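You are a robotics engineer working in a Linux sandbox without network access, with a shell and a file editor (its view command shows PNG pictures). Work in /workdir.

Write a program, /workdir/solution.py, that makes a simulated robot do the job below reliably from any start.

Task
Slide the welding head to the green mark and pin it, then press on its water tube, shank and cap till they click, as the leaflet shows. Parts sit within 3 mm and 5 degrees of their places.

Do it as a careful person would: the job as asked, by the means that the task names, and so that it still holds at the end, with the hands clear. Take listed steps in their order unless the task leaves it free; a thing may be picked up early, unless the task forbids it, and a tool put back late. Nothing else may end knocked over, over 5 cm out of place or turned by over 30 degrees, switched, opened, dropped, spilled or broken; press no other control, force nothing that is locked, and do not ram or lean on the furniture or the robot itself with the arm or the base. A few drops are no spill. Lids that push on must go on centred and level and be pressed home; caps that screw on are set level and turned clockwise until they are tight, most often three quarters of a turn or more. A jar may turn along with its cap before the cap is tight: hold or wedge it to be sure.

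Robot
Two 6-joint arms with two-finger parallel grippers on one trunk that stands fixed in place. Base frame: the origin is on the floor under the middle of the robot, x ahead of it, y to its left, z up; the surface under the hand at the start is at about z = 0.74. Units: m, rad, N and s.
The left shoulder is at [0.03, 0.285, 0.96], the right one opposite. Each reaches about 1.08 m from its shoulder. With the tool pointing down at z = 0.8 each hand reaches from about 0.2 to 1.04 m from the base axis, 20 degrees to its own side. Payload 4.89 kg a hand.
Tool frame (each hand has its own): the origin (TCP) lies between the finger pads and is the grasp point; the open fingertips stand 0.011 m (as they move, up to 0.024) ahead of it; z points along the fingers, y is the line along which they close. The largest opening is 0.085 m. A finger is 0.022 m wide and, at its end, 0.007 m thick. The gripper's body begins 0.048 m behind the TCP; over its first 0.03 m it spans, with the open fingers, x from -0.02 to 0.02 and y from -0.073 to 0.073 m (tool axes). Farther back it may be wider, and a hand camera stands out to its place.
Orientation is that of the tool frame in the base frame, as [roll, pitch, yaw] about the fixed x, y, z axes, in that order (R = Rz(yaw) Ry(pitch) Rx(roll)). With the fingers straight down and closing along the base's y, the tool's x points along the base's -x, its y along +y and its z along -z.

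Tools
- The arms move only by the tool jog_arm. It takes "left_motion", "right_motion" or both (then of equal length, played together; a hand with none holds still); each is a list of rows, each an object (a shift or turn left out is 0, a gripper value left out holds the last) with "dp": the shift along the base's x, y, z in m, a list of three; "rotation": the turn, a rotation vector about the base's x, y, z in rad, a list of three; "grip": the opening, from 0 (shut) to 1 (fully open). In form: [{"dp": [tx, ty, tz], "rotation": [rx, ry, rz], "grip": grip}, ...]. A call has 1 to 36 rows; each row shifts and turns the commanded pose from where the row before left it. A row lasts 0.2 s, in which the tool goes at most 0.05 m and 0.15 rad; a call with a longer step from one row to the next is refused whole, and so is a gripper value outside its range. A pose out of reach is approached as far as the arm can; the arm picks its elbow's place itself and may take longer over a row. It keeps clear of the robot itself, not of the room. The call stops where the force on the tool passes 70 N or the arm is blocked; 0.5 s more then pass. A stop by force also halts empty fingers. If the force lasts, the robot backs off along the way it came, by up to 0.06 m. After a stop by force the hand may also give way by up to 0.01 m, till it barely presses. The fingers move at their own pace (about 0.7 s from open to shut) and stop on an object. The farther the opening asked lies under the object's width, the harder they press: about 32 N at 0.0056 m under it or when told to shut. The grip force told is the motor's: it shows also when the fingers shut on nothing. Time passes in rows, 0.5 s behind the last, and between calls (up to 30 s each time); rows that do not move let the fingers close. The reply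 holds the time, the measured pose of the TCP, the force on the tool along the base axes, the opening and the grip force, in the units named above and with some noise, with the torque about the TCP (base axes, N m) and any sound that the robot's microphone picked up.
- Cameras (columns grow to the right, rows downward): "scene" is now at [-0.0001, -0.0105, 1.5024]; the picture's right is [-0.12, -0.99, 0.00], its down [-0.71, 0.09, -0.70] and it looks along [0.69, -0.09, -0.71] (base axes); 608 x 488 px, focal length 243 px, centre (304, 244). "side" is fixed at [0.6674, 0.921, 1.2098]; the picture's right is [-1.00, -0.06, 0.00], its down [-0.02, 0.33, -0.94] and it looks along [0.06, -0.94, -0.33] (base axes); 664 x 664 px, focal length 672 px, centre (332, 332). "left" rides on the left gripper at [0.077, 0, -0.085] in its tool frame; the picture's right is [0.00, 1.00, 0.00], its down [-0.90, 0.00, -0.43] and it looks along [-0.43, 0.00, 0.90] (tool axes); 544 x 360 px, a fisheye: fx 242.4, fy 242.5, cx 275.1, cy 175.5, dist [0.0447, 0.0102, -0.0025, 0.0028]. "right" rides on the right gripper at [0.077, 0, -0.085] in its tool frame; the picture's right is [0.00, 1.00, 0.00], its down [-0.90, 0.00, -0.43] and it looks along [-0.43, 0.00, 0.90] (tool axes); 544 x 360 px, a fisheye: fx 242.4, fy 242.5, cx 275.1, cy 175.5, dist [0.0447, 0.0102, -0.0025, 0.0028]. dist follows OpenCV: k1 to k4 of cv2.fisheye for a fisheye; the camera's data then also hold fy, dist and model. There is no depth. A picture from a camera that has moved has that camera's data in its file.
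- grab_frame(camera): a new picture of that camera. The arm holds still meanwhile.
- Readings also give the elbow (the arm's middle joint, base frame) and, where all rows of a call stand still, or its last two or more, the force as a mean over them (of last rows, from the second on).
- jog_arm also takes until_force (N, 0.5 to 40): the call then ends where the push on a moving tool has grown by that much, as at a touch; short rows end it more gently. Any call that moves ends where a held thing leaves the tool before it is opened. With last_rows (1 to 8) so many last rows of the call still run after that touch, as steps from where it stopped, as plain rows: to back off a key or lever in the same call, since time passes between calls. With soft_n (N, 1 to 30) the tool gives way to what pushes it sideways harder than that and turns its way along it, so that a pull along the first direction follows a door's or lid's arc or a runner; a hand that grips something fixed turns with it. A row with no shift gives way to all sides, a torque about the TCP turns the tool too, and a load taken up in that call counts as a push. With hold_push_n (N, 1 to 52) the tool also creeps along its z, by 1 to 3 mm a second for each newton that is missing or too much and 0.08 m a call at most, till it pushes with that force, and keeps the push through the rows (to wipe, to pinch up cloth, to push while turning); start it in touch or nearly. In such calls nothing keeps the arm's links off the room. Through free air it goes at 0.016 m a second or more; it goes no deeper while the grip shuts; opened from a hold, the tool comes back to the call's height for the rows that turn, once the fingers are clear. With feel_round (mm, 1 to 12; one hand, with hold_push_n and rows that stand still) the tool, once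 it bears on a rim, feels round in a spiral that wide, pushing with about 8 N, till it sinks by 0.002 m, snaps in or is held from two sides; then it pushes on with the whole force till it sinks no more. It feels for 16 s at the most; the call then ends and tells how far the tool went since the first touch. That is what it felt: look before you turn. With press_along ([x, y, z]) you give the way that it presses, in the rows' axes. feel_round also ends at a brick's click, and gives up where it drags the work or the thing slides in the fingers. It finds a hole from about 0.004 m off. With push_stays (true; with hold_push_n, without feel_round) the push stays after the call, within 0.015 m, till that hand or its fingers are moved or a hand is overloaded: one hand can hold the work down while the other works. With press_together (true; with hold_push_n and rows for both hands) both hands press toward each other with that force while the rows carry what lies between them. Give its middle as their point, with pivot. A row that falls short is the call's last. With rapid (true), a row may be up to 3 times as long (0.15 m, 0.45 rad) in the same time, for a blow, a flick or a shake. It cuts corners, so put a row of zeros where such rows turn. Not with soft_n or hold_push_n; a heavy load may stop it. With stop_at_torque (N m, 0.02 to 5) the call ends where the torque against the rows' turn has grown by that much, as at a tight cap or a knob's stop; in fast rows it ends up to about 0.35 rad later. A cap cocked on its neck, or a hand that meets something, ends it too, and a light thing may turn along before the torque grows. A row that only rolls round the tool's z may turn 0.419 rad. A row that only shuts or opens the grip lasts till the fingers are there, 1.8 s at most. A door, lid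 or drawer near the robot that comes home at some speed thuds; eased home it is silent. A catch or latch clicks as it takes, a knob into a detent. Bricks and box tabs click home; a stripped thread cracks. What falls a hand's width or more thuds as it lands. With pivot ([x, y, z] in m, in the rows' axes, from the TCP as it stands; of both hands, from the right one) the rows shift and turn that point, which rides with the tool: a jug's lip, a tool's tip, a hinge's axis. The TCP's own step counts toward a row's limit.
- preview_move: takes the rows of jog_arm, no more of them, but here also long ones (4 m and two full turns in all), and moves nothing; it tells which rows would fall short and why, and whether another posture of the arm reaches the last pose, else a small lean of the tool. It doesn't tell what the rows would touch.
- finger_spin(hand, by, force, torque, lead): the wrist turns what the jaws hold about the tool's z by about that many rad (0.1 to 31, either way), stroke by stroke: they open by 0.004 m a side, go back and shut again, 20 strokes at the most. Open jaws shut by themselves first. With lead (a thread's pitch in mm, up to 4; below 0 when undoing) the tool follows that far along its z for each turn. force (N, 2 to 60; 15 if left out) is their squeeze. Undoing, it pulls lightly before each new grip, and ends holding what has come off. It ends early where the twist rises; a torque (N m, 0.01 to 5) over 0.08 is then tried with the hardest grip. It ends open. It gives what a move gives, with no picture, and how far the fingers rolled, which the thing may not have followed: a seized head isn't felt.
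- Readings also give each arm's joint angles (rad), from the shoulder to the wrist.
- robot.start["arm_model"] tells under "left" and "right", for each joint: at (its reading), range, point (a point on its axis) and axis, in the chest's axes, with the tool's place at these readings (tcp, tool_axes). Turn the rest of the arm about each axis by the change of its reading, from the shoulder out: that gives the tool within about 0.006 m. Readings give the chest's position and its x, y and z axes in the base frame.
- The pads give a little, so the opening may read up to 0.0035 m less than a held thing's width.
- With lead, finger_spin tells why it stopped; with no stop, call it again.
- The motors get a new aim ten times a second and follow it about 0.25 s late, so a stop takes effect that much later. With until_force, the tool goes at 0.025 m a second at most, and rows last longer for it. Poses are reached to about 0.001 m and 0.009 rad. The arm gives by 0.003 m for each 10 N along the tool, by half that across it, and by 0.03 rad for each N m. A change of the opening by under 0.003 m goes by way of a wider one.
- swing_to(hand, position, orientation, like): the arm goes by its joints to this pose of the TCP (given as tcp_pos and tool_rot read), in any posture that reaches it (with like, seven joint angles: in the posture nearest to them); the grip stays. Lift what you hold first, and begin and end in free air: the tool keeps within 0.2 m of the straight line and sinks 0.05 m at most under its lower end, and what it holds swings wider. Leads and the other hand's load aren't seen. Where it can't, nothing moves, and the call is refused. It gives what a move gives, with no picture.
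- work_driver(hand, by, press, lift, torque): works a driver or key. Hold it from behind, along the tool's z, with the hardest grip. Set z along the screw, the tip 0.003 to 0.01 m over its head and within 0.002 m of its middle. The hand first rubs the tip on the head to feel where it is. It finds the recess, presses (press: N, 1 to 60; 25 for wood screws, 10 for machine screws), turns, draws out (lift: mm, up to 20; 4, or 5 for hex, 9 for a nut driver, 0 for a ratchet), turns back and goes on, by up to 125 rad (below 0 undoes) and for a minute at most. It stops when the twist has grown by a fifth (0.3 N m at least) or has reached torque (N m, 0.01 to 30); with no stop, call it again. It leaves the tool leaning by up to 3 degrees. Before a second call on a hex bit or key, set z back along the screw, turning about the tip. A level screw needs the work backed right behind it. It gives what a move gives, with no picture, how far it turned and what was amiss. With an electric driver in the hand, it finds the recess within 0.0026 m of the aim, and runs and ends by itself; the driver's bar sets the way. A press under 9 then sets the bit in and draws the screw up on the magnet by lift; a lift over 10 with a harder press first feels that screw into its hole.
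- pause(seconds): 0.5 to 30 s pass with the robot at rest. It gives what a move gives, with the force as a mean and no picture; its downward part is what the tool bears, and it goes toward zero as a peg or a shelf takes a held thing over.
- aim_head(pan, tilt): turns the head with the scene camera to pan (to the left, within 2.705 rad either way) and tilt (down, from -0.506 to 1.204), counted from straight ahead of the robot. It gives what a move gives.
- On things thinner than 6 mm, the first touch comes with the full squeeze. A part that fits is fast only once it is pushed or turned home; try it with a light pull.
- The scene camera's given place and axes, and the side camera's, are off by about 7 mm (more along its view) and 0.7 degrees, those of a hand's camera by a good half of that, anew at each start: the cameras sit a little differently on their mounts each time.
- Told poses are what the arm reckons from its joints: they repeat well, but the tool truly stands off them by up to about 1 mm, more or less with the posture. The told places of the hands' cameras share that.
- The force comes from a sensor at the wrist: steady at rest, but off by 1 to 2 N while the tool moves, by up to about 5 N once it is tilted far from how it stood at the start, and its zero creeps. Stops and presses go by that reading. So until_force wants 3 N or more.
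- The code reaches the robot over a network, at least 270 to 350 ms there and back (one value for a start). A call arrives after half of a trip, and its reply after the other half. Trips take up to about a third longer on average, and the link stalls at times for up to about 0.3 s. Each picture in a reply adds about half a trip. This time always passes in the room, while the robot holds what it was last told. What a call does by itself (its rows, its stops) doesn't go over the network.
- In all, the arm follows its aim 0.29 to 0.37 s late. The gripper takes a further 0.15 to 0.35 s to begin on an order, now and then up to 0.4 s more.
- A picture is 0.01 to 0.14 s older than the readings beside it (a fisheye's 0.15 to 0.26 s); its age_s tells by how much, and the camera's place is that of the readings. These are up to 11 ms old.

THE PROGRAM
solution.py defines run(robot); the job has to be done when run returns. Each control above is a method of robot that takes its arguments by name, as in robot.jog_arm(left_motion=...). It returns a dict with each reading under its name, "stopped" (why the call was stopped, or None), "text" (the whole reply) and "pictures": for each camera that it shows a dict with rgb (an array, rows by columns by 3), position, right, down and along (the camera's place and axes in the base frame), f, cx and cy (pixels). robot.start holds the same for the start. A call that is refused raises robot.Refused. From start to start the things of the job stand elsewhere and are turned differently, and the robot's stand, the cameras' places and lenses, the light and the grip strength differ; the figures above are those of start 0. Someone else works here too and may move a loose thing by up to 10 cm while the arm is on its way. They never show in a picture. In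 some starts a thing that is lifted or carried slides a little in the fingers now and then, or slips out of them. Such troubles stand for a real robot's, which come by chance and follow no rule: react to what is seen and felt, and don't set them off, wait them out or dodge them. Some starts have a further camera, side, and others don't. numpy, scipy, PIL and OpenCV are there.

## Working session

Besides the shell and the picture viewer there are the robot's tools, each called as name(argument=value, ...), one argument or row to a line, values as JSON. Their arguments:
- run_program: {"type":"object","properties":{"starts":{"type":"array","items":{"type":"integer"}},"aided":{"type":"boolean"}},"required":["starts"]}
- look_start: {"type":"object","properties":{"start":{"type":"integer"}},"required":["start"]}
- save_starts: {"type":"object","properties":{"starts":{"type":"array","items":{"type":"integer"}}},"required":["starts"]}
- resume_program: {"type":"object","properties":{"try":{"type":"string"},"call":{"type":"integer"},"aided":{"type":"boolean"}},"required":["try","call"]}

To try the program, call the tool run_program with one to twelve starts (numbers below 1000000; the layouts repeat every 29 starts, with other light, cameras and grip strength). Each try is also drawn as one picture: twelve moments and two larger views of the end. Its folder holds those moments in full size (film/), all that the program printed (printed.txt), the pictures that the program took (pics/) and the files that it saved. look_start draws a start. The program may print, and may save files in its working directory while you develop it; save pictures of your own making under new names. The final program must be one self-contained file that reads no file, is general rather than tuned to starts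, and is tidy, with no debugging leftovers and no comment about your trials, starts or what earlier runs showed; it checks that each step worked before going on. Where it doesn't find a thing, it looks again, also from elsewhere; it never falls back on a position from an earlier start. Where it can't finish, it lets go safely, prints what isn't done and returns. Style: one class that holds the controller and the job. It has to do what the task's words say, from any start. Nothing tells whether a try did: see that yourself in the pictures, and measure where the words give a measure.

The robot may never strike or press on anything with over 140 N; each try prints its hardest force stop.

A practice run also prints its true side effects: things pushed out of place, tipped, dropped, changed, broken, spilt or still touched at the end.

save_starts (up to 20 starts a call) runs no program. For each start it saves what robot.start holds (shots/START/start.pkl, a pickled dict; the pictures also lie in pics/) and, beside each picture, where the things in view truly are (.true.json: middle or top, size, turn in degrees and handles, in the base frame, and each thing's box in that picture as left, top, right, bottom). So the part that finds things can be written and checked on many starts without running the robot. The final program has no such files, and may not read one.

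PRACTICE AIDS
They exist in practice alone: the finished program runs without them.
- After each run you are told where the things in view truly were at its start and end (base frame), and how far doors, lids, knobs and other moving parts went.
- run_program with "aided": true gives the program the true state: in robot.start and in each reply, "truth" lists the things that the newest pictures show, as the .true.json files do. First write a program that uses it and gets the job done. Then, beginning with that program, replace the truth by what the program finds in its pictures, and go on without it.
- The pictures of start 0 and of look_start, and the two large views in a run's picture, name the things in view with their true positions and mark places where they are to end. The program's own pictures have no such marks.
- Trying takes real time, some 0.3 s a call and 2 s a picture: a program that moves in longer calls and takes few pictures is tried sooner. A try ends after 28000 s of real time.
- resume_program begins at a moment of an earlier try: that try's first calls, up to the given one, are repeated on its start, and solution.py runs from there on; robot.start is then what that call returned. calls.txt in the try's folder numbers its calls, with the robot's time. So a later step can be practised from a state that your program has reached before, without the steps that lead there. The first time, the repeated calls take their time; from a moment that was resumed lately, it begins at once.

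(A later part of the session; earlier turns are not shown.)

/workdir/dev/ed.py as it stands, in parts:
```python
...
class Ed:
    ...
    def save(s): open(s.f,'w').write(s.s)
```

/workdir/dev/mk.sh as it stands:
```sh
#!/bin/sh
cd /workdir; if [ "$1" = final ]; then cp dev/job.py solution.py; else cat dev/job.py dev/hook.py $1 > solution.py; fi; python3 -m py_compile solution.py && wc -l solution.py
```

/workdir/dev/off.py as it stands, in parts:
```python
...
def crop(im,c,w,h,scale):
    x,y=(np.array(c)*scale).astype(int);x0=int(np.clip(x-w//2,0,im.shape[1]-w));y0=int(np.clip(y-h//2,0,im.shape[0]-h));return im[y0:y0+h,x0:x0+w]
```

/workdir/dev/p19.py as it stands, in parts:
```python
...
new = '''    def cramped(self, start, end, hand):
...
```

View /workdir/v/cap152.png

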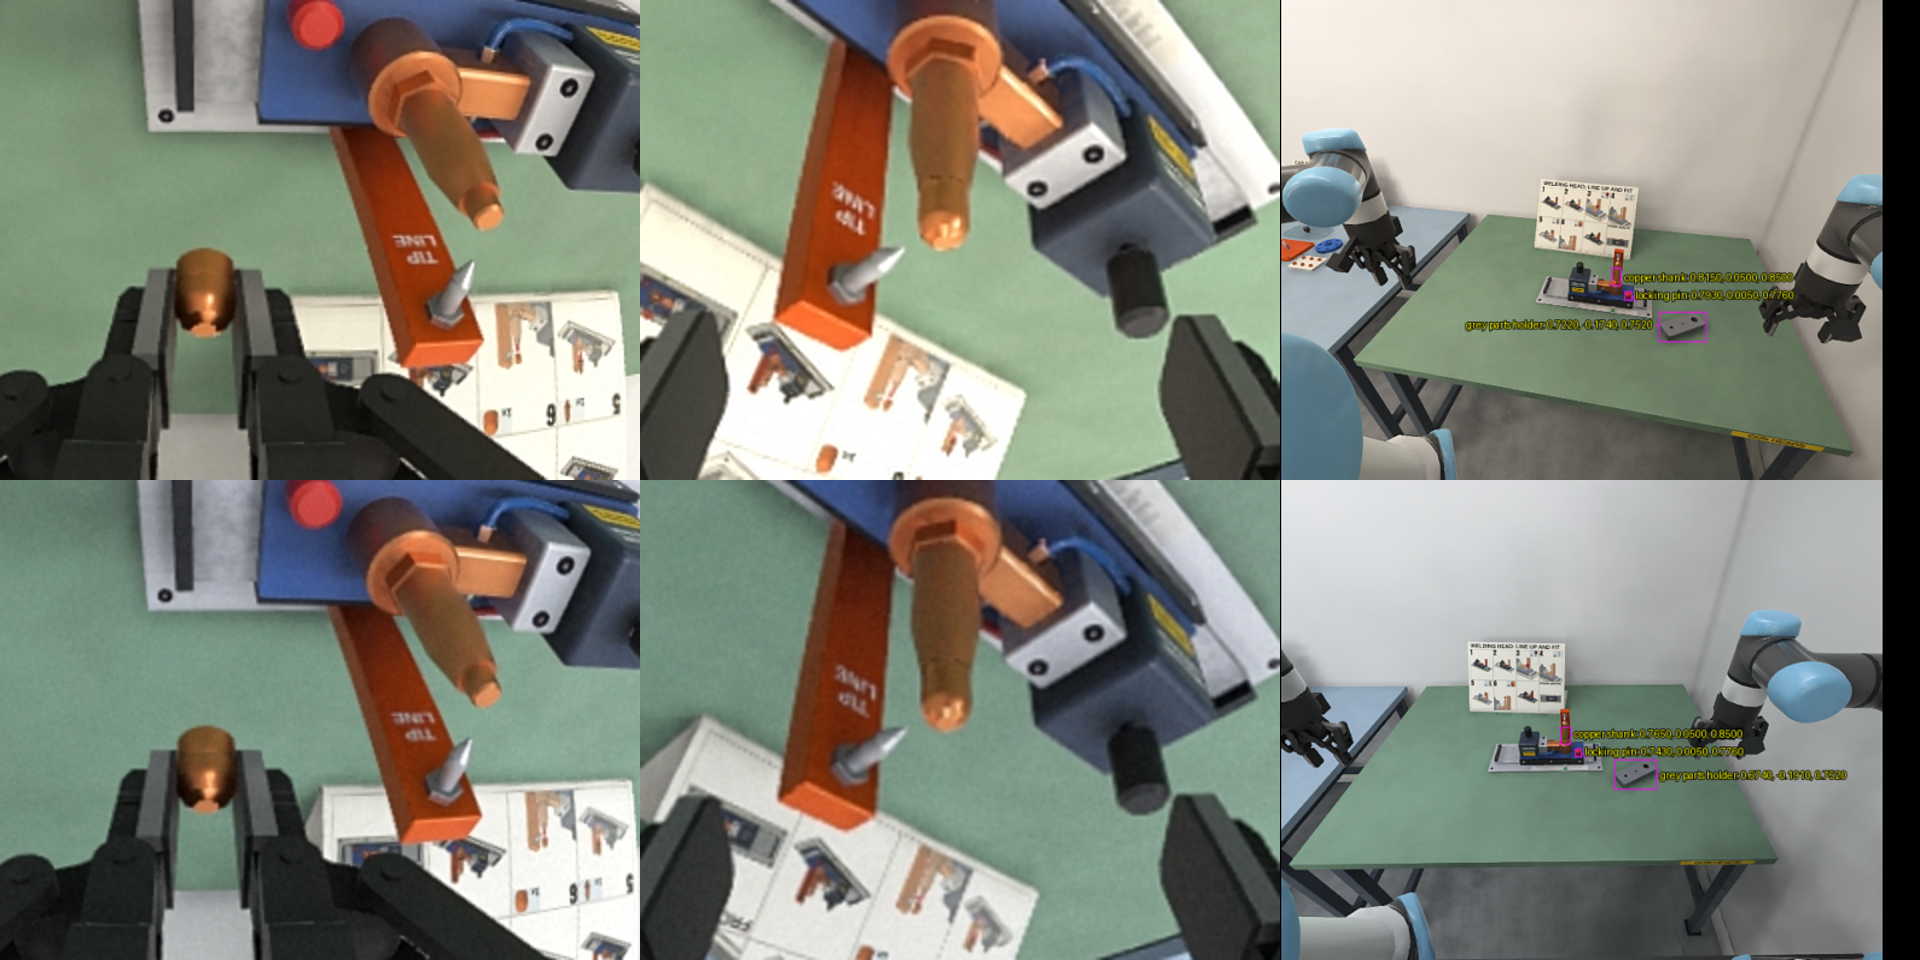

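View /workdir/v/seq_a.png

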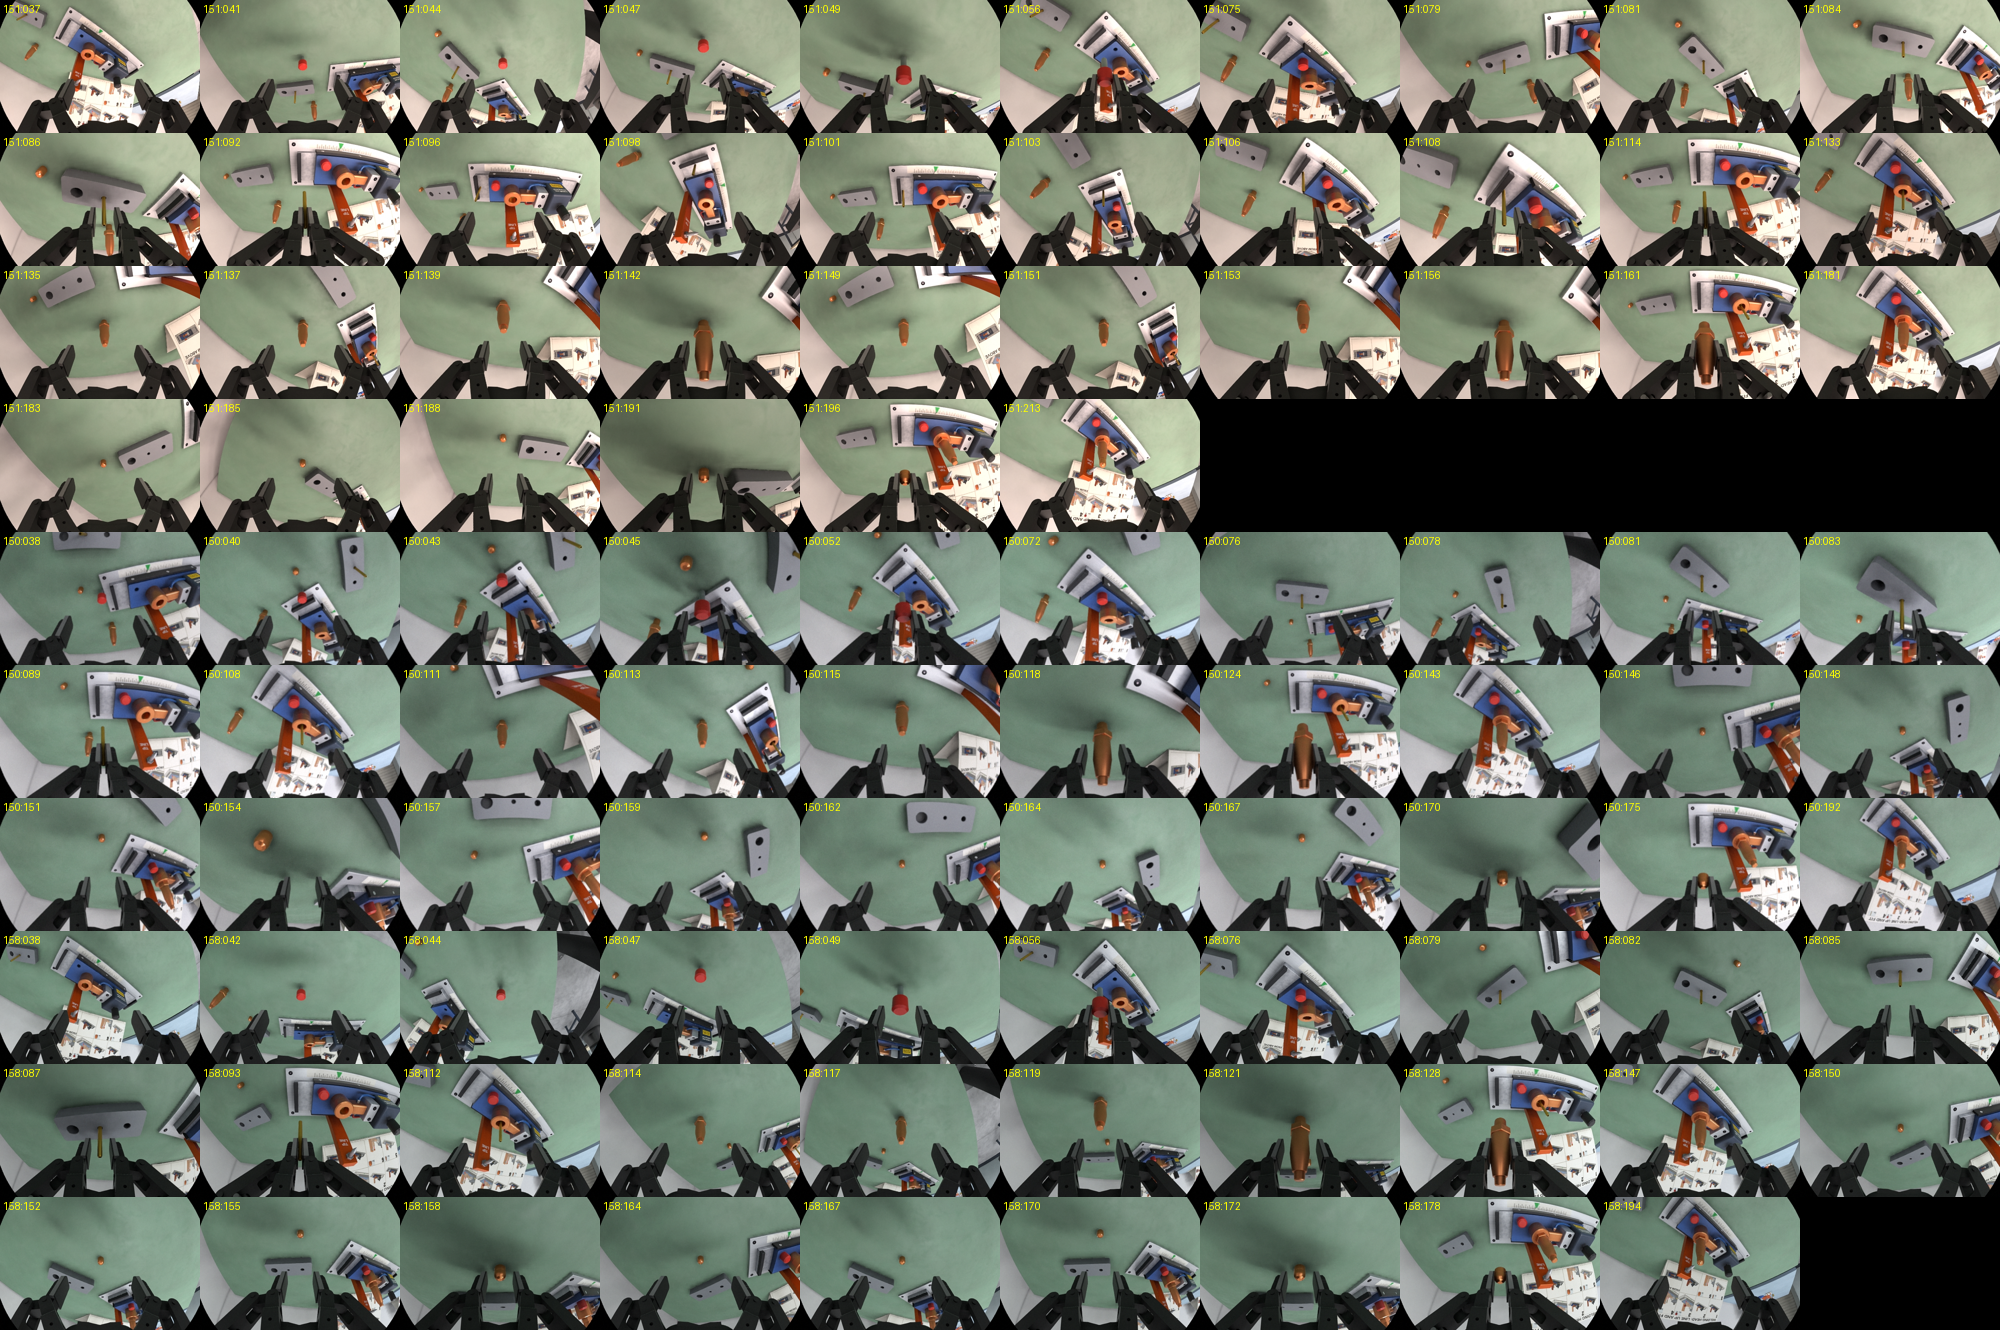

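View /workdir/v/seq_b.png

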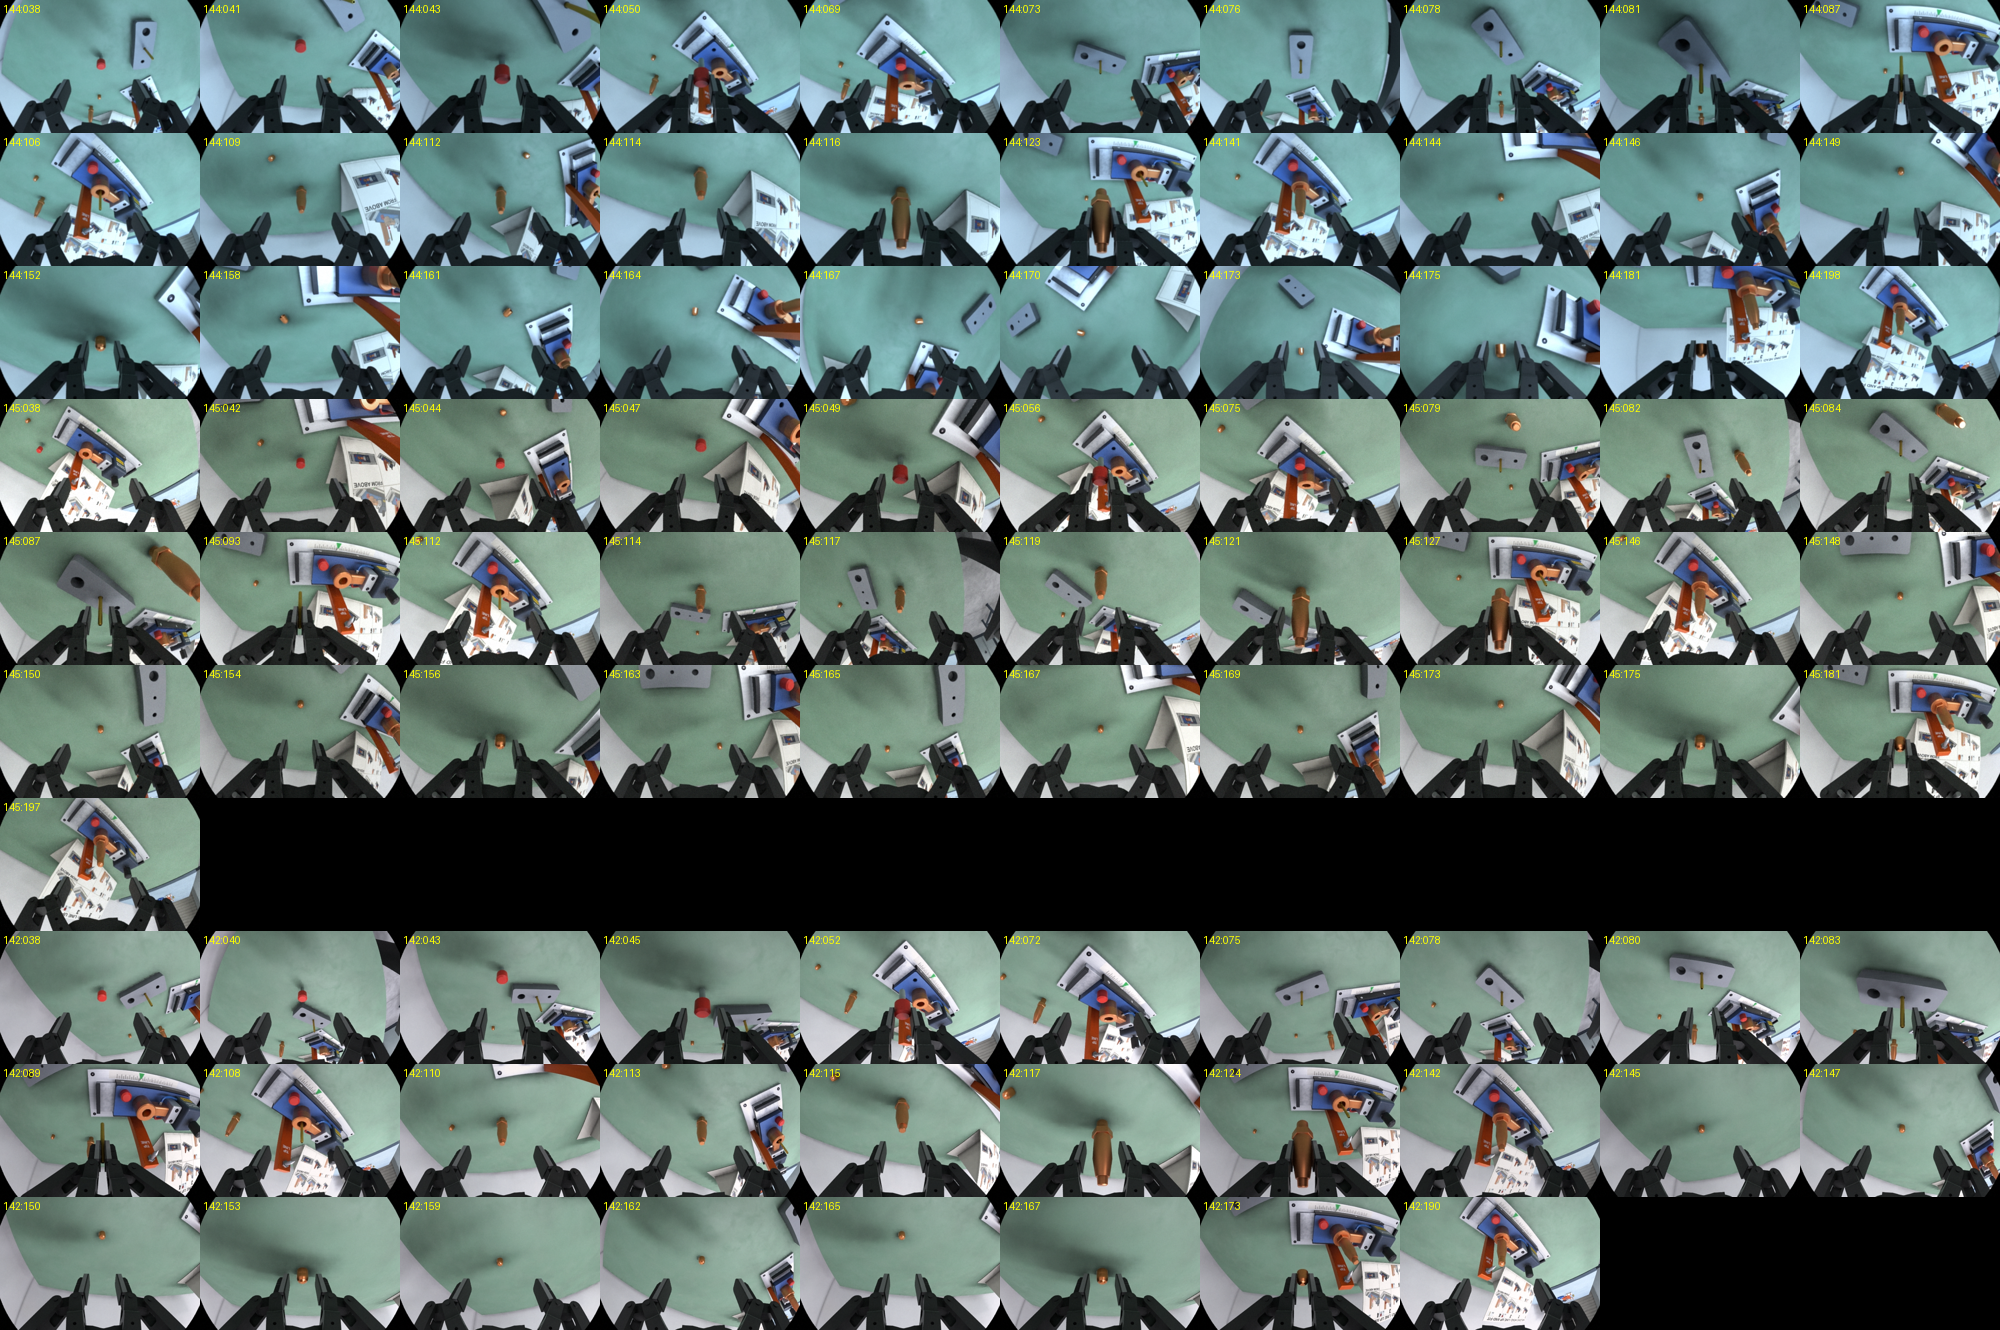

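```bash
cd /workdir; for d in runs/03[45]* runs/049*; do grep -h -E "left the tool|pick \[.*False" $d/log.txt | cut -c1-150 | sed "s/^/$(basename $d) /"; done; python3 - <<'EOF'
import glob
for s, pic in (('050_start142', 153), ('051_start158', 158), ('050_start136', 226), ('050_start144', 152), ('050_start145', 156), ('050_start138', 156), ('051_start151', 142)):
    pics = sorted(int(f.split('/')[-1][:3]) for f in glob.glob(f'/workdir/runs/{s}/pics/*_right.png'))[1:]
    calls = [l.split() for l in open(f'/workdir/runs/{s}/calls.txt')]
    grabs = [i for i, c in enumerate(calls) if c[-1] == 'grab_frame']
    i = grabs[pics.index(pic)]
    print(s, [(c[0], round(float(c[1]) - float(p[1]), 1), c[-1][:4]) for p, c in zip(calls[i-1:], calls[i:i+8])])
EOF
```

```text
034_start101  170.7 c84     . {} ['heard: thud', 'stopped in row 8 : the held thing left the tool'] F [0.7, -0.1, 1.1] w 0.0 foot-seat [ -0.3 -37.   87.2]
034_start101  254.2 c118     . {} ['stopped in row 8 : the held thing left the tool'] F [-0.8, -0.7, -0.2] w 0.0 foot-seat [ 140.5 -307.7   92.4]
034_start101  323.0 c145   pick ['tube'] -> (False, 0.0259, 0.2, None) (pic 51, cpu 0.2)
034_start101  456.2 c200   pick ['tube'] -> (False, 0.0, 31.8, None) (pic 70, cpu 0.3)
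034_start101  457.2 c201      . {} ['stopped in row 1 : the held thing left the tool'] F [-0.7, -1.5, 0.6] w 0.0 
034_start101  505.8 c221     . {} ['heard: thud', 'stopped in row 20 : the held thing left the tool'] F [0.8, 1.2, 1.2] w 0.0 foot-seat [   6.6 -121.9   56.4]
034_start101  582.8 c253     . {} ['stopped in row 8 : the held thing left the tool'] F [-0.9, -0.9, 0.2] w 0.0 foot-seat [  -7.2 -203.6   91.3]
034_start101  782.6 c345     . {} ['stopped in row 9 : the held thing left the tool'] F [0.5, -0.3, 1.2] w 0.0 foot-seat [ 125.  -107.8   26.3]
034_start101  813.6 c359     . {} ['heard: thud', 'stopped in row 16 : the held thing left the tool'] F [1.0, 0.1, 0.5] w 0.0 foot-seat [ 21.9 -99.9  29.5]
034_start102  206.1 c99     . {} ['heard: thud', 'stopped in row 8 : the held thing left the tool'] F [-0.1, -0.1, -1.2] w 0.0 foot-seat [  0.3 -54.2 116. ]
034_start102  337.9 c159     . {} ['stopped in row 9 : the held thing left the tool'] F [-0.5, -0.5, 1.3] w 0.0 foot-seat [-283.6  -27.1  133.8]
034_start103   98.6 c39     . {} ['heard: thud', 'stopped in row 13 : the held thing left the tool'] F [0.0, 0.9, 1.0] w 0.0 foot-seat [ -2.4 -76.1 107.7]
034_start103  379.9 c162     . {} ['stopped in row 8 : the held thing left the tool'] F [0.4, 1.1, 0.4] w 0.0 foot-seat [  52.8 -384.1   12.2]
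035_start114   95.4 c39     . {} ['stopped in row 15 : the held thing left the tool'] F [0.2, -0.2, -0.1] w 0.0 foot-seat [-18.2 -60.5 106.8]
049_start114  212.3 c99     . {} ['heard: thud', 'stopped in row 8 : the held thing left the tool'] F [-0.4, -0.1, 0.6] w 0.0 foot-seat [ -0.  -29.  116.4]
049_start114  256.4 c116   pick ['shank'] -> (False, 0.0451, 0.0, None) (pic 34, cpu 0.3)
049_start114  398.9 c168     . {} ['heard: thud', 'stopped in row 12 : the held thing left the tool'] F [0.0, 0.5, 0.4] w 0.0 foot-seat [-286.5  -92.5  127.3]
049_start135  208.6 c101     . {} ['heard: thud', 'stopped in row 12 : the held thing left the tool'] F [-0.8, 0.0, 0.0] w 0.0 foot-seat [-146.6  -86.4   88.3]
049_start135  245.1 c119     . {} ['heard: thud', 'stopped in row 8 : the held thing left the tool'] F [0.0, -1.1, 0.3] w 0.0 foot-seat [ -0.2 -25.4 116.7]
049_start135  380.5 c177   pick ['cap'] -> (False, 0.0364, 0.0, None) (pic 52, cpu 0.3)
049_start2917  268.5 c125   pick ['cap'] -> (False, 0.036, 0.1, None) (pic 32, cpu 0.2)
049_start2927   91.8 c38   pick ['pin'] -> (False, 0.0, 33.8, None) (pic 14, cpu 0.2)
049_start2927   92.8 c39      . {} ['stopped in row 1 : the held thing left the tool'] F [-0.8, -0.4, -0.1] w 0.0 
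050_start142 [('123', 0.3, 'grab'), ('124', 2.2, 'jog_'), ('125', 1.8, 'jog_'), ('126', 2.3, 'jog_'), ('127', 2.3, 'jog_'), ('128', 2.8, 'jog_'), ('129', 0.4, 'grab'), ('130', 3.2, 'jog_')]
051_start158 [('127', 0.4, 'grab'), ('128', 2.0, 'jog_'), ('129', 1.8, 'jog_'), ('130', 2.2, 'jog_'), ('131', 1.1, 'jog_'), ('132', 3.4, 'jog_'), ('133', 0.3, 'grab'), ('134', 3.2, 'jog_')]
050_start136 [('190', 0.4, 'grab'), ('191', 2.2, 'jog_'), ('192', 1.6, 'jog_'), ('193', 2.2, 'jog_'), ('194', 2.4, 'jog_'), ('195', 2.8, 'jog_'), ('196', 0.6, 'grab'), ('197', 3.2, 'jog_')]
050_start144 [('122', 0.4, 'grab'), ('123', 2.2, 'jog_'), ('124', 1.6, 'jog_'), ('125', 2.2, 'jog_'), ('126', 3.1, 'jog_'), ('127', 2.8, 'jog_'), ('128', 0.3, 'grab'), ('129', 3.2, 'jog_')]
050_start145 [('125', 0.4, 'grab'), ('126', 2.3, 'jog_'), ('127', 1.8, 'jog_'), ('128', 2.2, 'jog_'), ('129', 2.8, 'jog_'), ('130', 3.1, 'jog_'), ('131', 0.4, 'grab'), ('132', 3.3, 'jog_')]
050_start138 [('126', 0.3, 'grab'), ('127', 2.2, 'jog_'), ('128', 1.5, 'jog_'), ('129', 2.2, 'jog_'), ('130', 4.4, 'jog_'), ('131', 2.0, 'jog_'), ('132', 0.3, 'grab'), ('133', 3.1, 'jog_')]
051_start151 [('113', 0.4, 'grab'), ('114', 2.3, 'jog_'), ('115', 2.5, 'jog_'), ('116', 2.2, 'jog_'), ('117', 2.4, 'jog_'), ('118', 2.6, 'jog_'), ('119', 0.4, 'grab'), ('120', 3.2, 'jog_')]
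```

```bash
cd /workdir; cp solution.py dev/final_checked.py; dev/mk.sh
```

```text
1969 solution.py
```

run_program(
  starts=[138,142,144,145,158],
  aided=true,
)

```text
start 138: the program ran to its end; ended at 448 s after 203 calls; force stops 0; side effects: none; picture: runs/052_start138/film.png
truly, at the start (base frame, m): locking pin middle [0.798, -0.241, 0.765], turned -26.0 degrees; brass water tube middle [0.641, -0.128, 0.78], turned -73.0 degrees; copper shank middle [0.824, -0.313, 0.788], turned -100.0 degrees; copper tip cap middle [0.733, -0.203, 0.75], turned -141.0 degrees; grey parts holder middle [0.641, -0.128, 0.752], turned -73.0 degrees
truly, at the end (base frame, m): locking pin middle [0.743, 0.005, 0.776], turned 12.0 degrees; brass water tube middle [0.765, 0.05, 0.834], turned -106.0 degrees; copper shank middle [0.765, 0.05, 0.85], turned -111.0 degrees; copper tip cap middle [0.765, 0.05, 0.899], turned -156.0 degrees; grey parts holder middle [0.642, -0.129, 0.752], turned -73.0 degrees
truly, parts that move: welding head slides from 0 (shut) to 50 (open) mm: 0 at the start, 0 to 51 on the way, 49.9 at the end
Done: the head is pinned at the mark, and tube, shank and cap have clicked home.

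start 142: the program ran to its end; ended at 422 s after 201 calls; force stops 0; side effects: none; picture: runs/052_start142/film.png
truly, at the start (base frame, m): locking pin middle [0.526, -0.296, 0.765], turned 55.0 degrees; brass water tube middle [0.571, -0.183, 0.78], turned -75.0 degrees; copper shank middle [0.849, -0.088, 0.788], turned 84.0 degrees; copper tip cap middle [0.838, -0.255, 0.75], turned -166.0 degrees; welding head middle [0.665, 0.174, 0.792], slid to 0.0 (shut 0.0, open 0.05); grey parts holder middle [0.571, -0.183, 0.752], turned -75.0 degrees
truly, at the end (base frame, m): locking pin middle [0.643, 0.005, 0.776], turned 84.0 degrees; brass water tube middle [0.665, 0.05, 0.834], turned -104.0 degrees; copper shank middle [0.665, 0.05, 0.85], turned 62.0 degrees; copper tip cap middle [0.665, 0.05, 0.899], turned 111.0 degrees; grey parts holder middle [0.571, -0.183, 0.752], turned -75.0 degrees
truly, parts that move: welding head slides from 0 (shut) to 50 (open) mm: 0 at the start, -0.4 to 51.3 on the way, 50.1 at the end
Done: the head is pinned at the mark, and tube, shank and cap have clicked home.

start 144: the program ran to its end; ended at 336 s after 164 calls; force stops 0; side effects: none; picture: runs/052_start144/film.png
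truly, at the start (base frame, m): locking pin middle [0.593, -0.257, 0.765], turned -105.0 degrees; brass water tube middle [0.479, -0.218, 0.78], turned -120.0 degrees; copper shank middle [0.826, -0.047, 0.788], turned -44.0 degrees; copper tip cap middle [0.723, -0.104, 0.75], turned -148.0 degrees; welding head middle [0.565, 0.175, 0.792], slid to 0.0 (shut 0.0, open 0.05)
truly, at the end (base frame, m): locking pin middle [0.543, 0.005, 0.777], turned -79.0 degrees; brass water tube middle [0.565, 0.051, 0.834], turned -144.0 degrees; copper shank middle [0.565, 0.051, 0.85], turned -69.0 degrees; copper tip cap middle [0.565, 0.051, 0.899], turned -168.0 degrees; grey parts holder middle [0.479, -0.218, 0.752], turned -120.0 degrees
truly, parts that move: welding head slides from 0 (shut) to 50 (open) mm: 0 at the start, -0.3 to 50.8 on the way, 49.2 at the end
Done: the head is pinned at the mark, and tube, shank and cap have clicked home.

start 145: the program ran to its end; ended at 494 s after 229 calls; force stops 0; side effects: none; picture: runs/052_start145/film.png
truly, at the start (base frame, m): locking pin middle [0.898, -0.103, 0.765], turned 140.0 degrees; brass water tube middle [0.675, -0.201, 0.78], turned -112.0 degrees; copper shank middle [0.579, -0.15, 0.788], turned -9.0 degrees; copper tip cap middle [0.824, -0.199, 0.75], turned 11.0 degrees; welding head middle [0.765, 0.174, 0.792], slid to 0.0 (shut 0.0, open 0.05); grey parts holder middle [0.675, -0.201, 0.752], turned -112.0 degrees
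truly, at the end (base frame, m): locking pin middle [0.743, 0.005, 0.776], turned 166.0 degrees; brass water tube middle [0.765, 0.05, 0.834], turned -130.0 degrees; copper shank middle [0.765, 0.05, 0.85], turned -30.0 degrees; copper tip cap middle [0.765, 0.05, 0.899], turned 1.0 degrees; grey parts holder middle [0.676, -0.201, 0.752], turned -112.0 degrees
truly, parts that move: welding head slides from 0 (shut) to 50 (open) mm: 0 at the start, 0 to 51.1 on the way, 50 at the end
Done: the head is pinned at the mark, and tube, shank and cap have clicked home.

start 158: the program ran to its end; ended at 301 s after 144 calls; force stops 0; side effects: none; picture: runs/052_start158/film.png
truly, at the start (base frame, m): locking pin middle [0.551, -0.006, 0.765], turned 73.0 degrees; brass water tube middle [0.838, -0.212, 0.78], turned -69.0 degrees; copper shank middle [0.582, -0.274, 0.788], turned -21.0 degrees; copper tip cap middle [0.723, -0.21, 0.75], turned 44.0 degrees; welding head middle [0.765, 0.174, 0.792], slid to 0.0 (shut 0.0, open 0.05)
truly, at the end (base frame, m): locking pin middle [0.743, 0.005, 0.777], turned 79.0 degrees; brass water tube middle [0.765, 0.051, 0.834], turned -81.0 degrees; copper shank middle [0.765, 0.051, 0.85], turned -36.0 degrees; copper tip cap middle [0.765, 0.051, 0.899], turned 27.0 degrees
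truly, parts that move: welding head slides from 0 (shut) to 50 (open) mm: 0 at the start, -0.5 to 50.3 on the way, 49.2 at the end
Done: the head is pinned at the mark, and tube, shank and cap have clicked home.
```

```bash
cd /workdir; dev/mk.sh final; cmp solution.py dev/final_checked.py && echo restored; for d in runs/052_*; do echo == $d; grep -E "left the tool|pick \[|fit_in_hand|check_in_hand|plan_grip \[.cap" $d/log.txt | grep -v fit_in_hand | cut -c1-190; done
```

```text
1866 solution.py
restored
== runs/052_start138
  91.7 c40   pick ['pin'] -> (True, 0.0232, 32.8, array([18.3419,  0.    , 60.6542])) (pic 15, cpu 0.2)
  95.5 c42    check_in_hand [] -> (True, array([18.1099, -0.799 , 61.0446]), np.float64(19.5), 'true-believed [-2.2 -0.5  1.4] tilt 2 / 0.8') (pic 16, cpu 0.3)
 164.7 c70   pick ['tube'] -> (True, 0.006, 31.5, array([17.9288, -0.    , 60.1382])) (pic 21, cpu 0.3)
 238.3 c100   pick ['tube'] -> (True, 0.006, 31.3, array([34.0887,  0.    , 47.3812])) (pic 33, cpu 0.3)
 243.2 c102    check_in_hand [] -> (True, array([34.7917, -0.4259, 47.1342]), np.float64(60.7), 'true-believed [-0.4  0.6  0.4] tilt 0 / 0.7') (pic 34, cpu 0.3)
 295.4 c128   pick ['shank'] -> (True, 0.0244, 32.8, array([18.0022,  0.    , 59.5099])) (pic 39, cpu 0.2)
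 297.9 c129     . {} ['stopped in row 8 : the held thing left the tool'] F [1.1, -1.6, 0.6] w 0.0 foot-seat [  59.5 -362.7   85.1]
 320.9 c140   pick ['shank'] -> (True, 0.024, 33.0, array([18.6868,  0.    , 59.2724])) (pic 43, cpu 0.2)
 325.5 c142    check_in_hand [] -> (True, array([19.0296, -0.8735, 60.5438]), np.float64(20.0), 'true-believed [-0.9  0.6  0.4] tilt 1 / 0.3') (pic 44, cpu 0.3)
 367.8 c162   plan_grip ['cap'] -> fit head 18 lean 20 h 4.5 open 36 w 16 cost 0.0 (pic 47, cpu 0.0)
 382.0 c168   pick ['cap'] -> (False, 0.0364, 0.2, None) (pic 49, cpu 0.2)
 396.0 c176   plan_grip ['cap'] -> fit head 14 lean 20 h 4.5 open 36 w 16 cost 0.0 (pic 53, cpu 0.0)
 413.1 c184   pick ['cap'] -> (True, 0.016, 33.0, array([ 6.4857,  0.    , 28.5762])) (pic 55, cpu 0.2)
 417.4 c186    check_in_hand [] -> (True, array([ 6.2852, -1.4761, 28.3461]), np.float64(20.1), 'true-believed [0.  0.7 0.1] tilt 0 / 0.4') (pic 56, cpu 0.2)
== runs/052_start142
  88.8 c40   pick ['pin'] -> (True, 0.0227, 43.8, array([18.896 , -0.    , 60.5537])) (pic 15, cpu 0.2)
  93.4 c42    check_in_hand [] -> (True, array([18.2289, -0.0564, 60.9033]), np.float64(19.6), 'true-believed [ 0.4 -1.6  0.3] tilt 0 / 0.5') (pic 16, cpu 0.2)
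 147.5 c70   pick ['tube'] -> (True, 0.0059, 41.8, array([18.542 ,  0.    , 59.9186])) (pic 21, cpu 0.2)
 151.0 c72    check_in_hand [] -> (True, array([19.7519, -0.3409, 59.608 ]), np.float64(20.7), 'true-believed [-0.4 -0.2  1.3] tilt 0 / 1.3') (pic 22, cpu 0.2)
 204.9 c99   pick ['shank'] -> (True, 0.0234, 43.9, array([18.255 ,  0.    , 60.4959])) (pic 27, cpu 0.3)
 209.2 c101    check_in_hand [] -> (True, array([18.3108, -0.1396, 61.1271]), np.float64(19.5), 'true-believed [ 0.3 -0.3  0.2] tilt 0 / 0.8') (pic 28, cpu 0.4)
 251.6 c121   plan_grip ['cap'] -> fit head 12 lean 20 h 4.5 open 36 w 16 cost 0.0 (pic 31, cpu 0.0)
 269.6 c129   pick ['cap'] -> (True, 0.0161, 43.5, array([ 6.4468, -0.    , 27.6705])) (pic 33, cpu 0.3)
 272.5 c130     . {} ['heard: thud', 'stopped in row 10 : the held thing left the tool'] F [0.1, 1.2, 0.0] w 0.0 foot-seat [ 170.8 -302.9   29.1]
 293.7 c141   plan_grip ['cap'] -> fit head -124 lean -40 h 4.5 open 36 w 16 cost 1.2 (pic 38, cpu 0.0)
 312.9 c149   pick ['cap'] -> (True, 0.0164, 43.7, array([ 4.3185,  0.    , 26.7004])) (pic 40, cpu 0.2)
 315.7 c150     . {} ['heard: thud', 'stopped in row 10 : the held thing left the tool'] F [0.5, 0.5, -0.2] w 0.0 foot-seat [ 114.1 -285.9   31.1]
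 363.7 c174   plan_grip ['cap'] -> fit head 72 lean -38 h 4.5 open 36 w 16 cost 0.6 (pic 50, cpu 0.0)
 384.3 c182   pick ['cap'] -> (True, 0.0164, 43.8, array([ 4.5014, -0.    , 27.1476])) (pic 52, cpu 0.2)
 389.9 c184    check_in_hand [] -> (True, array([ 4.2639,  0.6015, 27.0926]), np.float64(50.0), 'true-believed [ 1.3 -0.5  0.4] tilt 2 / 0.1') (pic 53, cpu 0.2)
== runs/052_start144
  88.4 c38   pick ['pin'] -> (True, 0.0228, 33.8, array([18.5918, -0.    , 60.3534])) (pic 14, cpu 0.2)
  92.4 c40    check_in_hand [] -> (True, array([18.7672,  0.9352, 63.5034]), np.float64(19.4), 'true-believed [ 0.7 -0.4  0.7] tilt 0 / 0.8') (pic 15, cpu 0.3)
 145.5 c68   pick ['tube'] -> (True, 0.0061, 32.0, array([18.5031,  0.    , 60.1667])) (pic 20, cpu 0.2)
 149.1 c70    check_in_hand [] -> (True, array([18.6244,  0.1217, 60.2862]), np.float64(20.4), 'true-believed [0.5 0.5 0.4] tilt 0 / 0.3') (pic 21, cpu 0.2)
 204.2 c98   pick ['shank'] -> (True, 0.0241, 34.4, array([18.7008,  0.    , 60.0831])) (pic 26, cpu 0.3)
 208.6 c100    check_in_hand [] -> (True, array([19.5374, -0.3241, 60.6703]), np.float64(20.5), 'true-believed [-0.6  1.1  1.6] tilt 0 / 0.7') (pic 27, cpu 0.4)
 255.0 c123   plan_grip ['cap'] -> fit head 25 lean 20 h 4.5 open 36 w 16 cost 0.0 (pic 30, cpu 0.0)
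 269.4 c129   pick ['cap'] -> (False, 0.036, 0.0, None) (pic 32, cpu 0.2)
 283.5 c137   plan_grip ['cap'] -> fit head 24 lean 20 h 4.5 open 36 w 16 cost 0.0 (pic 36, cpu 0.0)
 301.2 c145   pick ['cap'] -> (True, 0.0163, 33.8, array([ 7.2353, -0.    , 27.9208])) (pic 38, cpu 0.2)
 304.9 c147    check_in_hand [] -> (True, array([ 7.0026,  0.1893, 27.7986]), np.float64(20.1), 'true-believed [-0.4  0.5  0.6] tilt 0 / 0.2') (pic 39, cpu 0.2)
== runs/052_start145
  92.7 c40   pick ['pin'] -> (True, 0.0228, 20.6, array([18.6542,  0.    , 60.7972])) (pic 15, cpu 0.2)
  96.3 c42    check_in_hand [] -> (True, array([18.0066, -0.1396, 61.0151]), np.float64(19.4), 'true-believed [-0.6  1.1 -0.2] tilt 1 / 0.7') (pic 16, cpu 0.3)
 151.4 c70   pick ['tube'] -> (True, 0.006, 19.8, array([18.169 ,  0.    , 59.8395])) (pic 21, cpu 0.2)
 155.1 c72    check_in_hand [] -> (True, array([18.9415, -0.6708, 60.2633]), np.float64(20.2), 'true-believed [-0.5  1.2 -0.5] tilt 0 / 0.1') (pic 22, cpu 0.2)
 210.0 c99   pick ['shank'] -> (True, 0.024, 21.0, array([17.9892, -0.    , 59.3872])) (pic 27, cpu 0.3)
 214.2 c101    check_in_hand [] -> (True, array([17.6924, -0.7223, 60.2122]), np.float64(19.3), 'true-believed [-1.1  2.4 -0.1] tilt 1 / 0.9') (pic 28, cpu 0.4)
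 259.1 c122   plan_grip ['cap'] -> fit head 16 lean 20 h 4.5 open 36 w 16 cost 0.0 (pic 31, cpu 0.0)
 276.9 c130   pick ['cap'] -> (True, 0.016, 20.7, array([ 6.8857, -0.    , 28.5383])) (pic 33, cpu 0.3)
 280.0 c131     . {} ['heard: thud', 'stopped in row 12 : the held thing left the tool'] F [0.5, -1.5, -0.3] w 0.0 foot-seat [  50.1 -226.2   29.1]
 327.9 c154   plan_grip ['cap'] -> LIFT head -18 lean 0 h 7 open 65 w 16 cost 10.0 (pic 43, cpu 2.4)
 352.1 c163   pick ['cap'] -> (False, 0.0644, 0.0, None) (pic 45, cpu 0.2)
 374.5 c175   plan_grip ['cap'] -> LIFT head 6 lean 0 h 7 open 32 w 16 cost 9.6 (pic 50, cpu 2.0)
 396.4 c183   pick ['cap'] -> (True, 0.016, 21.1, array([16.0332,  0.    , 16.3394])) (pic 52, cpu 0.2)
 434.6 c201   plan_grip ['cap'] -> fit head 8 lean -23 h 4.5 open 36 w 16 cost 1.0 (pic 57, cpu 0.0)
 454.3 c209   pick ['cap'] -> (True, 0.016, 20.7, array([12.6346,  0.    , 25.9114])) (pic 59, cpu 0.2)
 459.4 c211    check_in_hand [] -> (True, array([12.305 , -0.0094, 25.8849]), np.float64(70.0), 'true-believed [-1.3  1.7 -0.4] tilt 2 / 0.2') (pic 60, cpu 0.2)
== runs/052_start158
  89.7 c38   pick ['pin'] -> (True, 0.0224, 25.7, array([18.0905,  0.    , 59.9491])) (pic 14, cpu 0.2)
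  93.5 c40    check_in_hand [] -> (True, array([17.448 , -0.0685, 60.288 ]), np.float64(19.4), 'true-believed [-1.4 -0.1  0. ] tilt 0 / 0.5') (pic 15, cpu 0.3)
 105.4 c47    . {'until_force': 4} ['stopped in row 10 : the held thing left the tool'] F [-1.1, -0.4, -1.2] w 0.0 foot-seat [ 0.1 -0.1 18.4]
 141.2 c66   pick ['tube'] -> (True, 0.006, 23.7, array([18.4485,  0.    , 60.584 ])) (pic 20, cpu 0.2)
 144.8 c68    check_in_hand [] -> (True, array([19.2996,  0.6527, 60.5897]), np.float64(20.7), 'true-believed [-0.8 -0.4  0.8] tilt 0 / 0.5') (pic 21, cpu 0.2)
 200.1 c95   pick ['shank'] -> (True, 0.024, 26.2, array([18.0871,  0.    , 60.2301])) (pic 26, cpu 0.3)
 204.7 c97    check_in_hand [] -> (True, array([18.5192,  0.0723, 60.6561]), np.float64(19.6), 'true-believed [-1.7 -0.2  0.3] tilt 0 / 0.5') (pic 27, cpu 0.4)
 247.6 c117   plan_grip ['cap'] -> fit head 18 lean 20 h 4.5 open 36 w 16 cost 0.0 (pic 30, cpu 0.0)
 265.8 c125   pick ['cap'] -> (True, 0.0159, 25.6, array([ 7.1832,  0.    , 28.11  ])) (pic 32, cpu 0.3)
 269.8 c127    check_in_hand [] -> (True, array([ 7.3396,  0.2761, 28.2324]), np.float64(20.5), 'true-believed [-1.2 -0.   0.2] tilt 0 / 0.3') (pic 33, cpu 0.3)
```

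```bash
cd /workdir; cmp solution.py runs/050_start136/solution.py && cmp solution.py runs/051_start164/solution.py && echo "solution.py is identical to the file run in the last 24 unaided tries"; grep -n -i -E "open\(|pickle|truth|debug|trial run|start [0-9]" solution.py; tail -22 solution.py; python3 - <<'EOF'
from PIL import Image, ImageDraw
import glob
cols = 13; tiles = []
for s in ('050_start140', '050_start146', '050_start147', '051_start164', '051_start153'):
    fs = sorted(glob.glob(f'/workdir/runs/{s}/pics/*_right.png'))[12:]
    tiles += [(s[-3:], f) for f in fs] + [None] * (-len(fs) % cols)
m = Image.new('RGB', (cols*154, len(tiles)//cols*102))
for i, t in enumerate(tiles):
    if t:
        im = Image.open(t[1]).convert('RGB').crop((90, 40, 454, 281)).resize((154,102))
        ImageDraw.Draw(im).text((3,3), t[0] + ':' + t[1].split('/')[-1][:3], fill=(255,255,0)); m.paste(im, (i%cols*154, i//cols*102))
m.save('/workdir/v/seq_c.png')
EOF
```

```text
solution.py is identical to the file run in the last 24 unaided tries
        self.slide_head()
        self.fit_parts()
        self.require(self.at_mark(0.0035), "the welding head has left the mark")

    def stand_clear(self):
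        if self.held:
            self.set_down()
        if self.slide is not None:
            self.travel(np.array([0.45, -0.3, self.bench + 0.33, 0, 0]), self.FULL_OPENING)

    def run(self):
        try:
            self.work()
            print("Done: the head is pinned at the mark, and tube, shank and cap have clicked home.")
        except Exception as trouble:
            left = ["head"] * (not self.at_mark(0.0035)) + self.missing()
            print(f"Stopped: {trouble}. Not done: {', '.join(left)}.")
        self.stand_clear()


def run(robot):
    WeldingHeadJob(robot).run()
```

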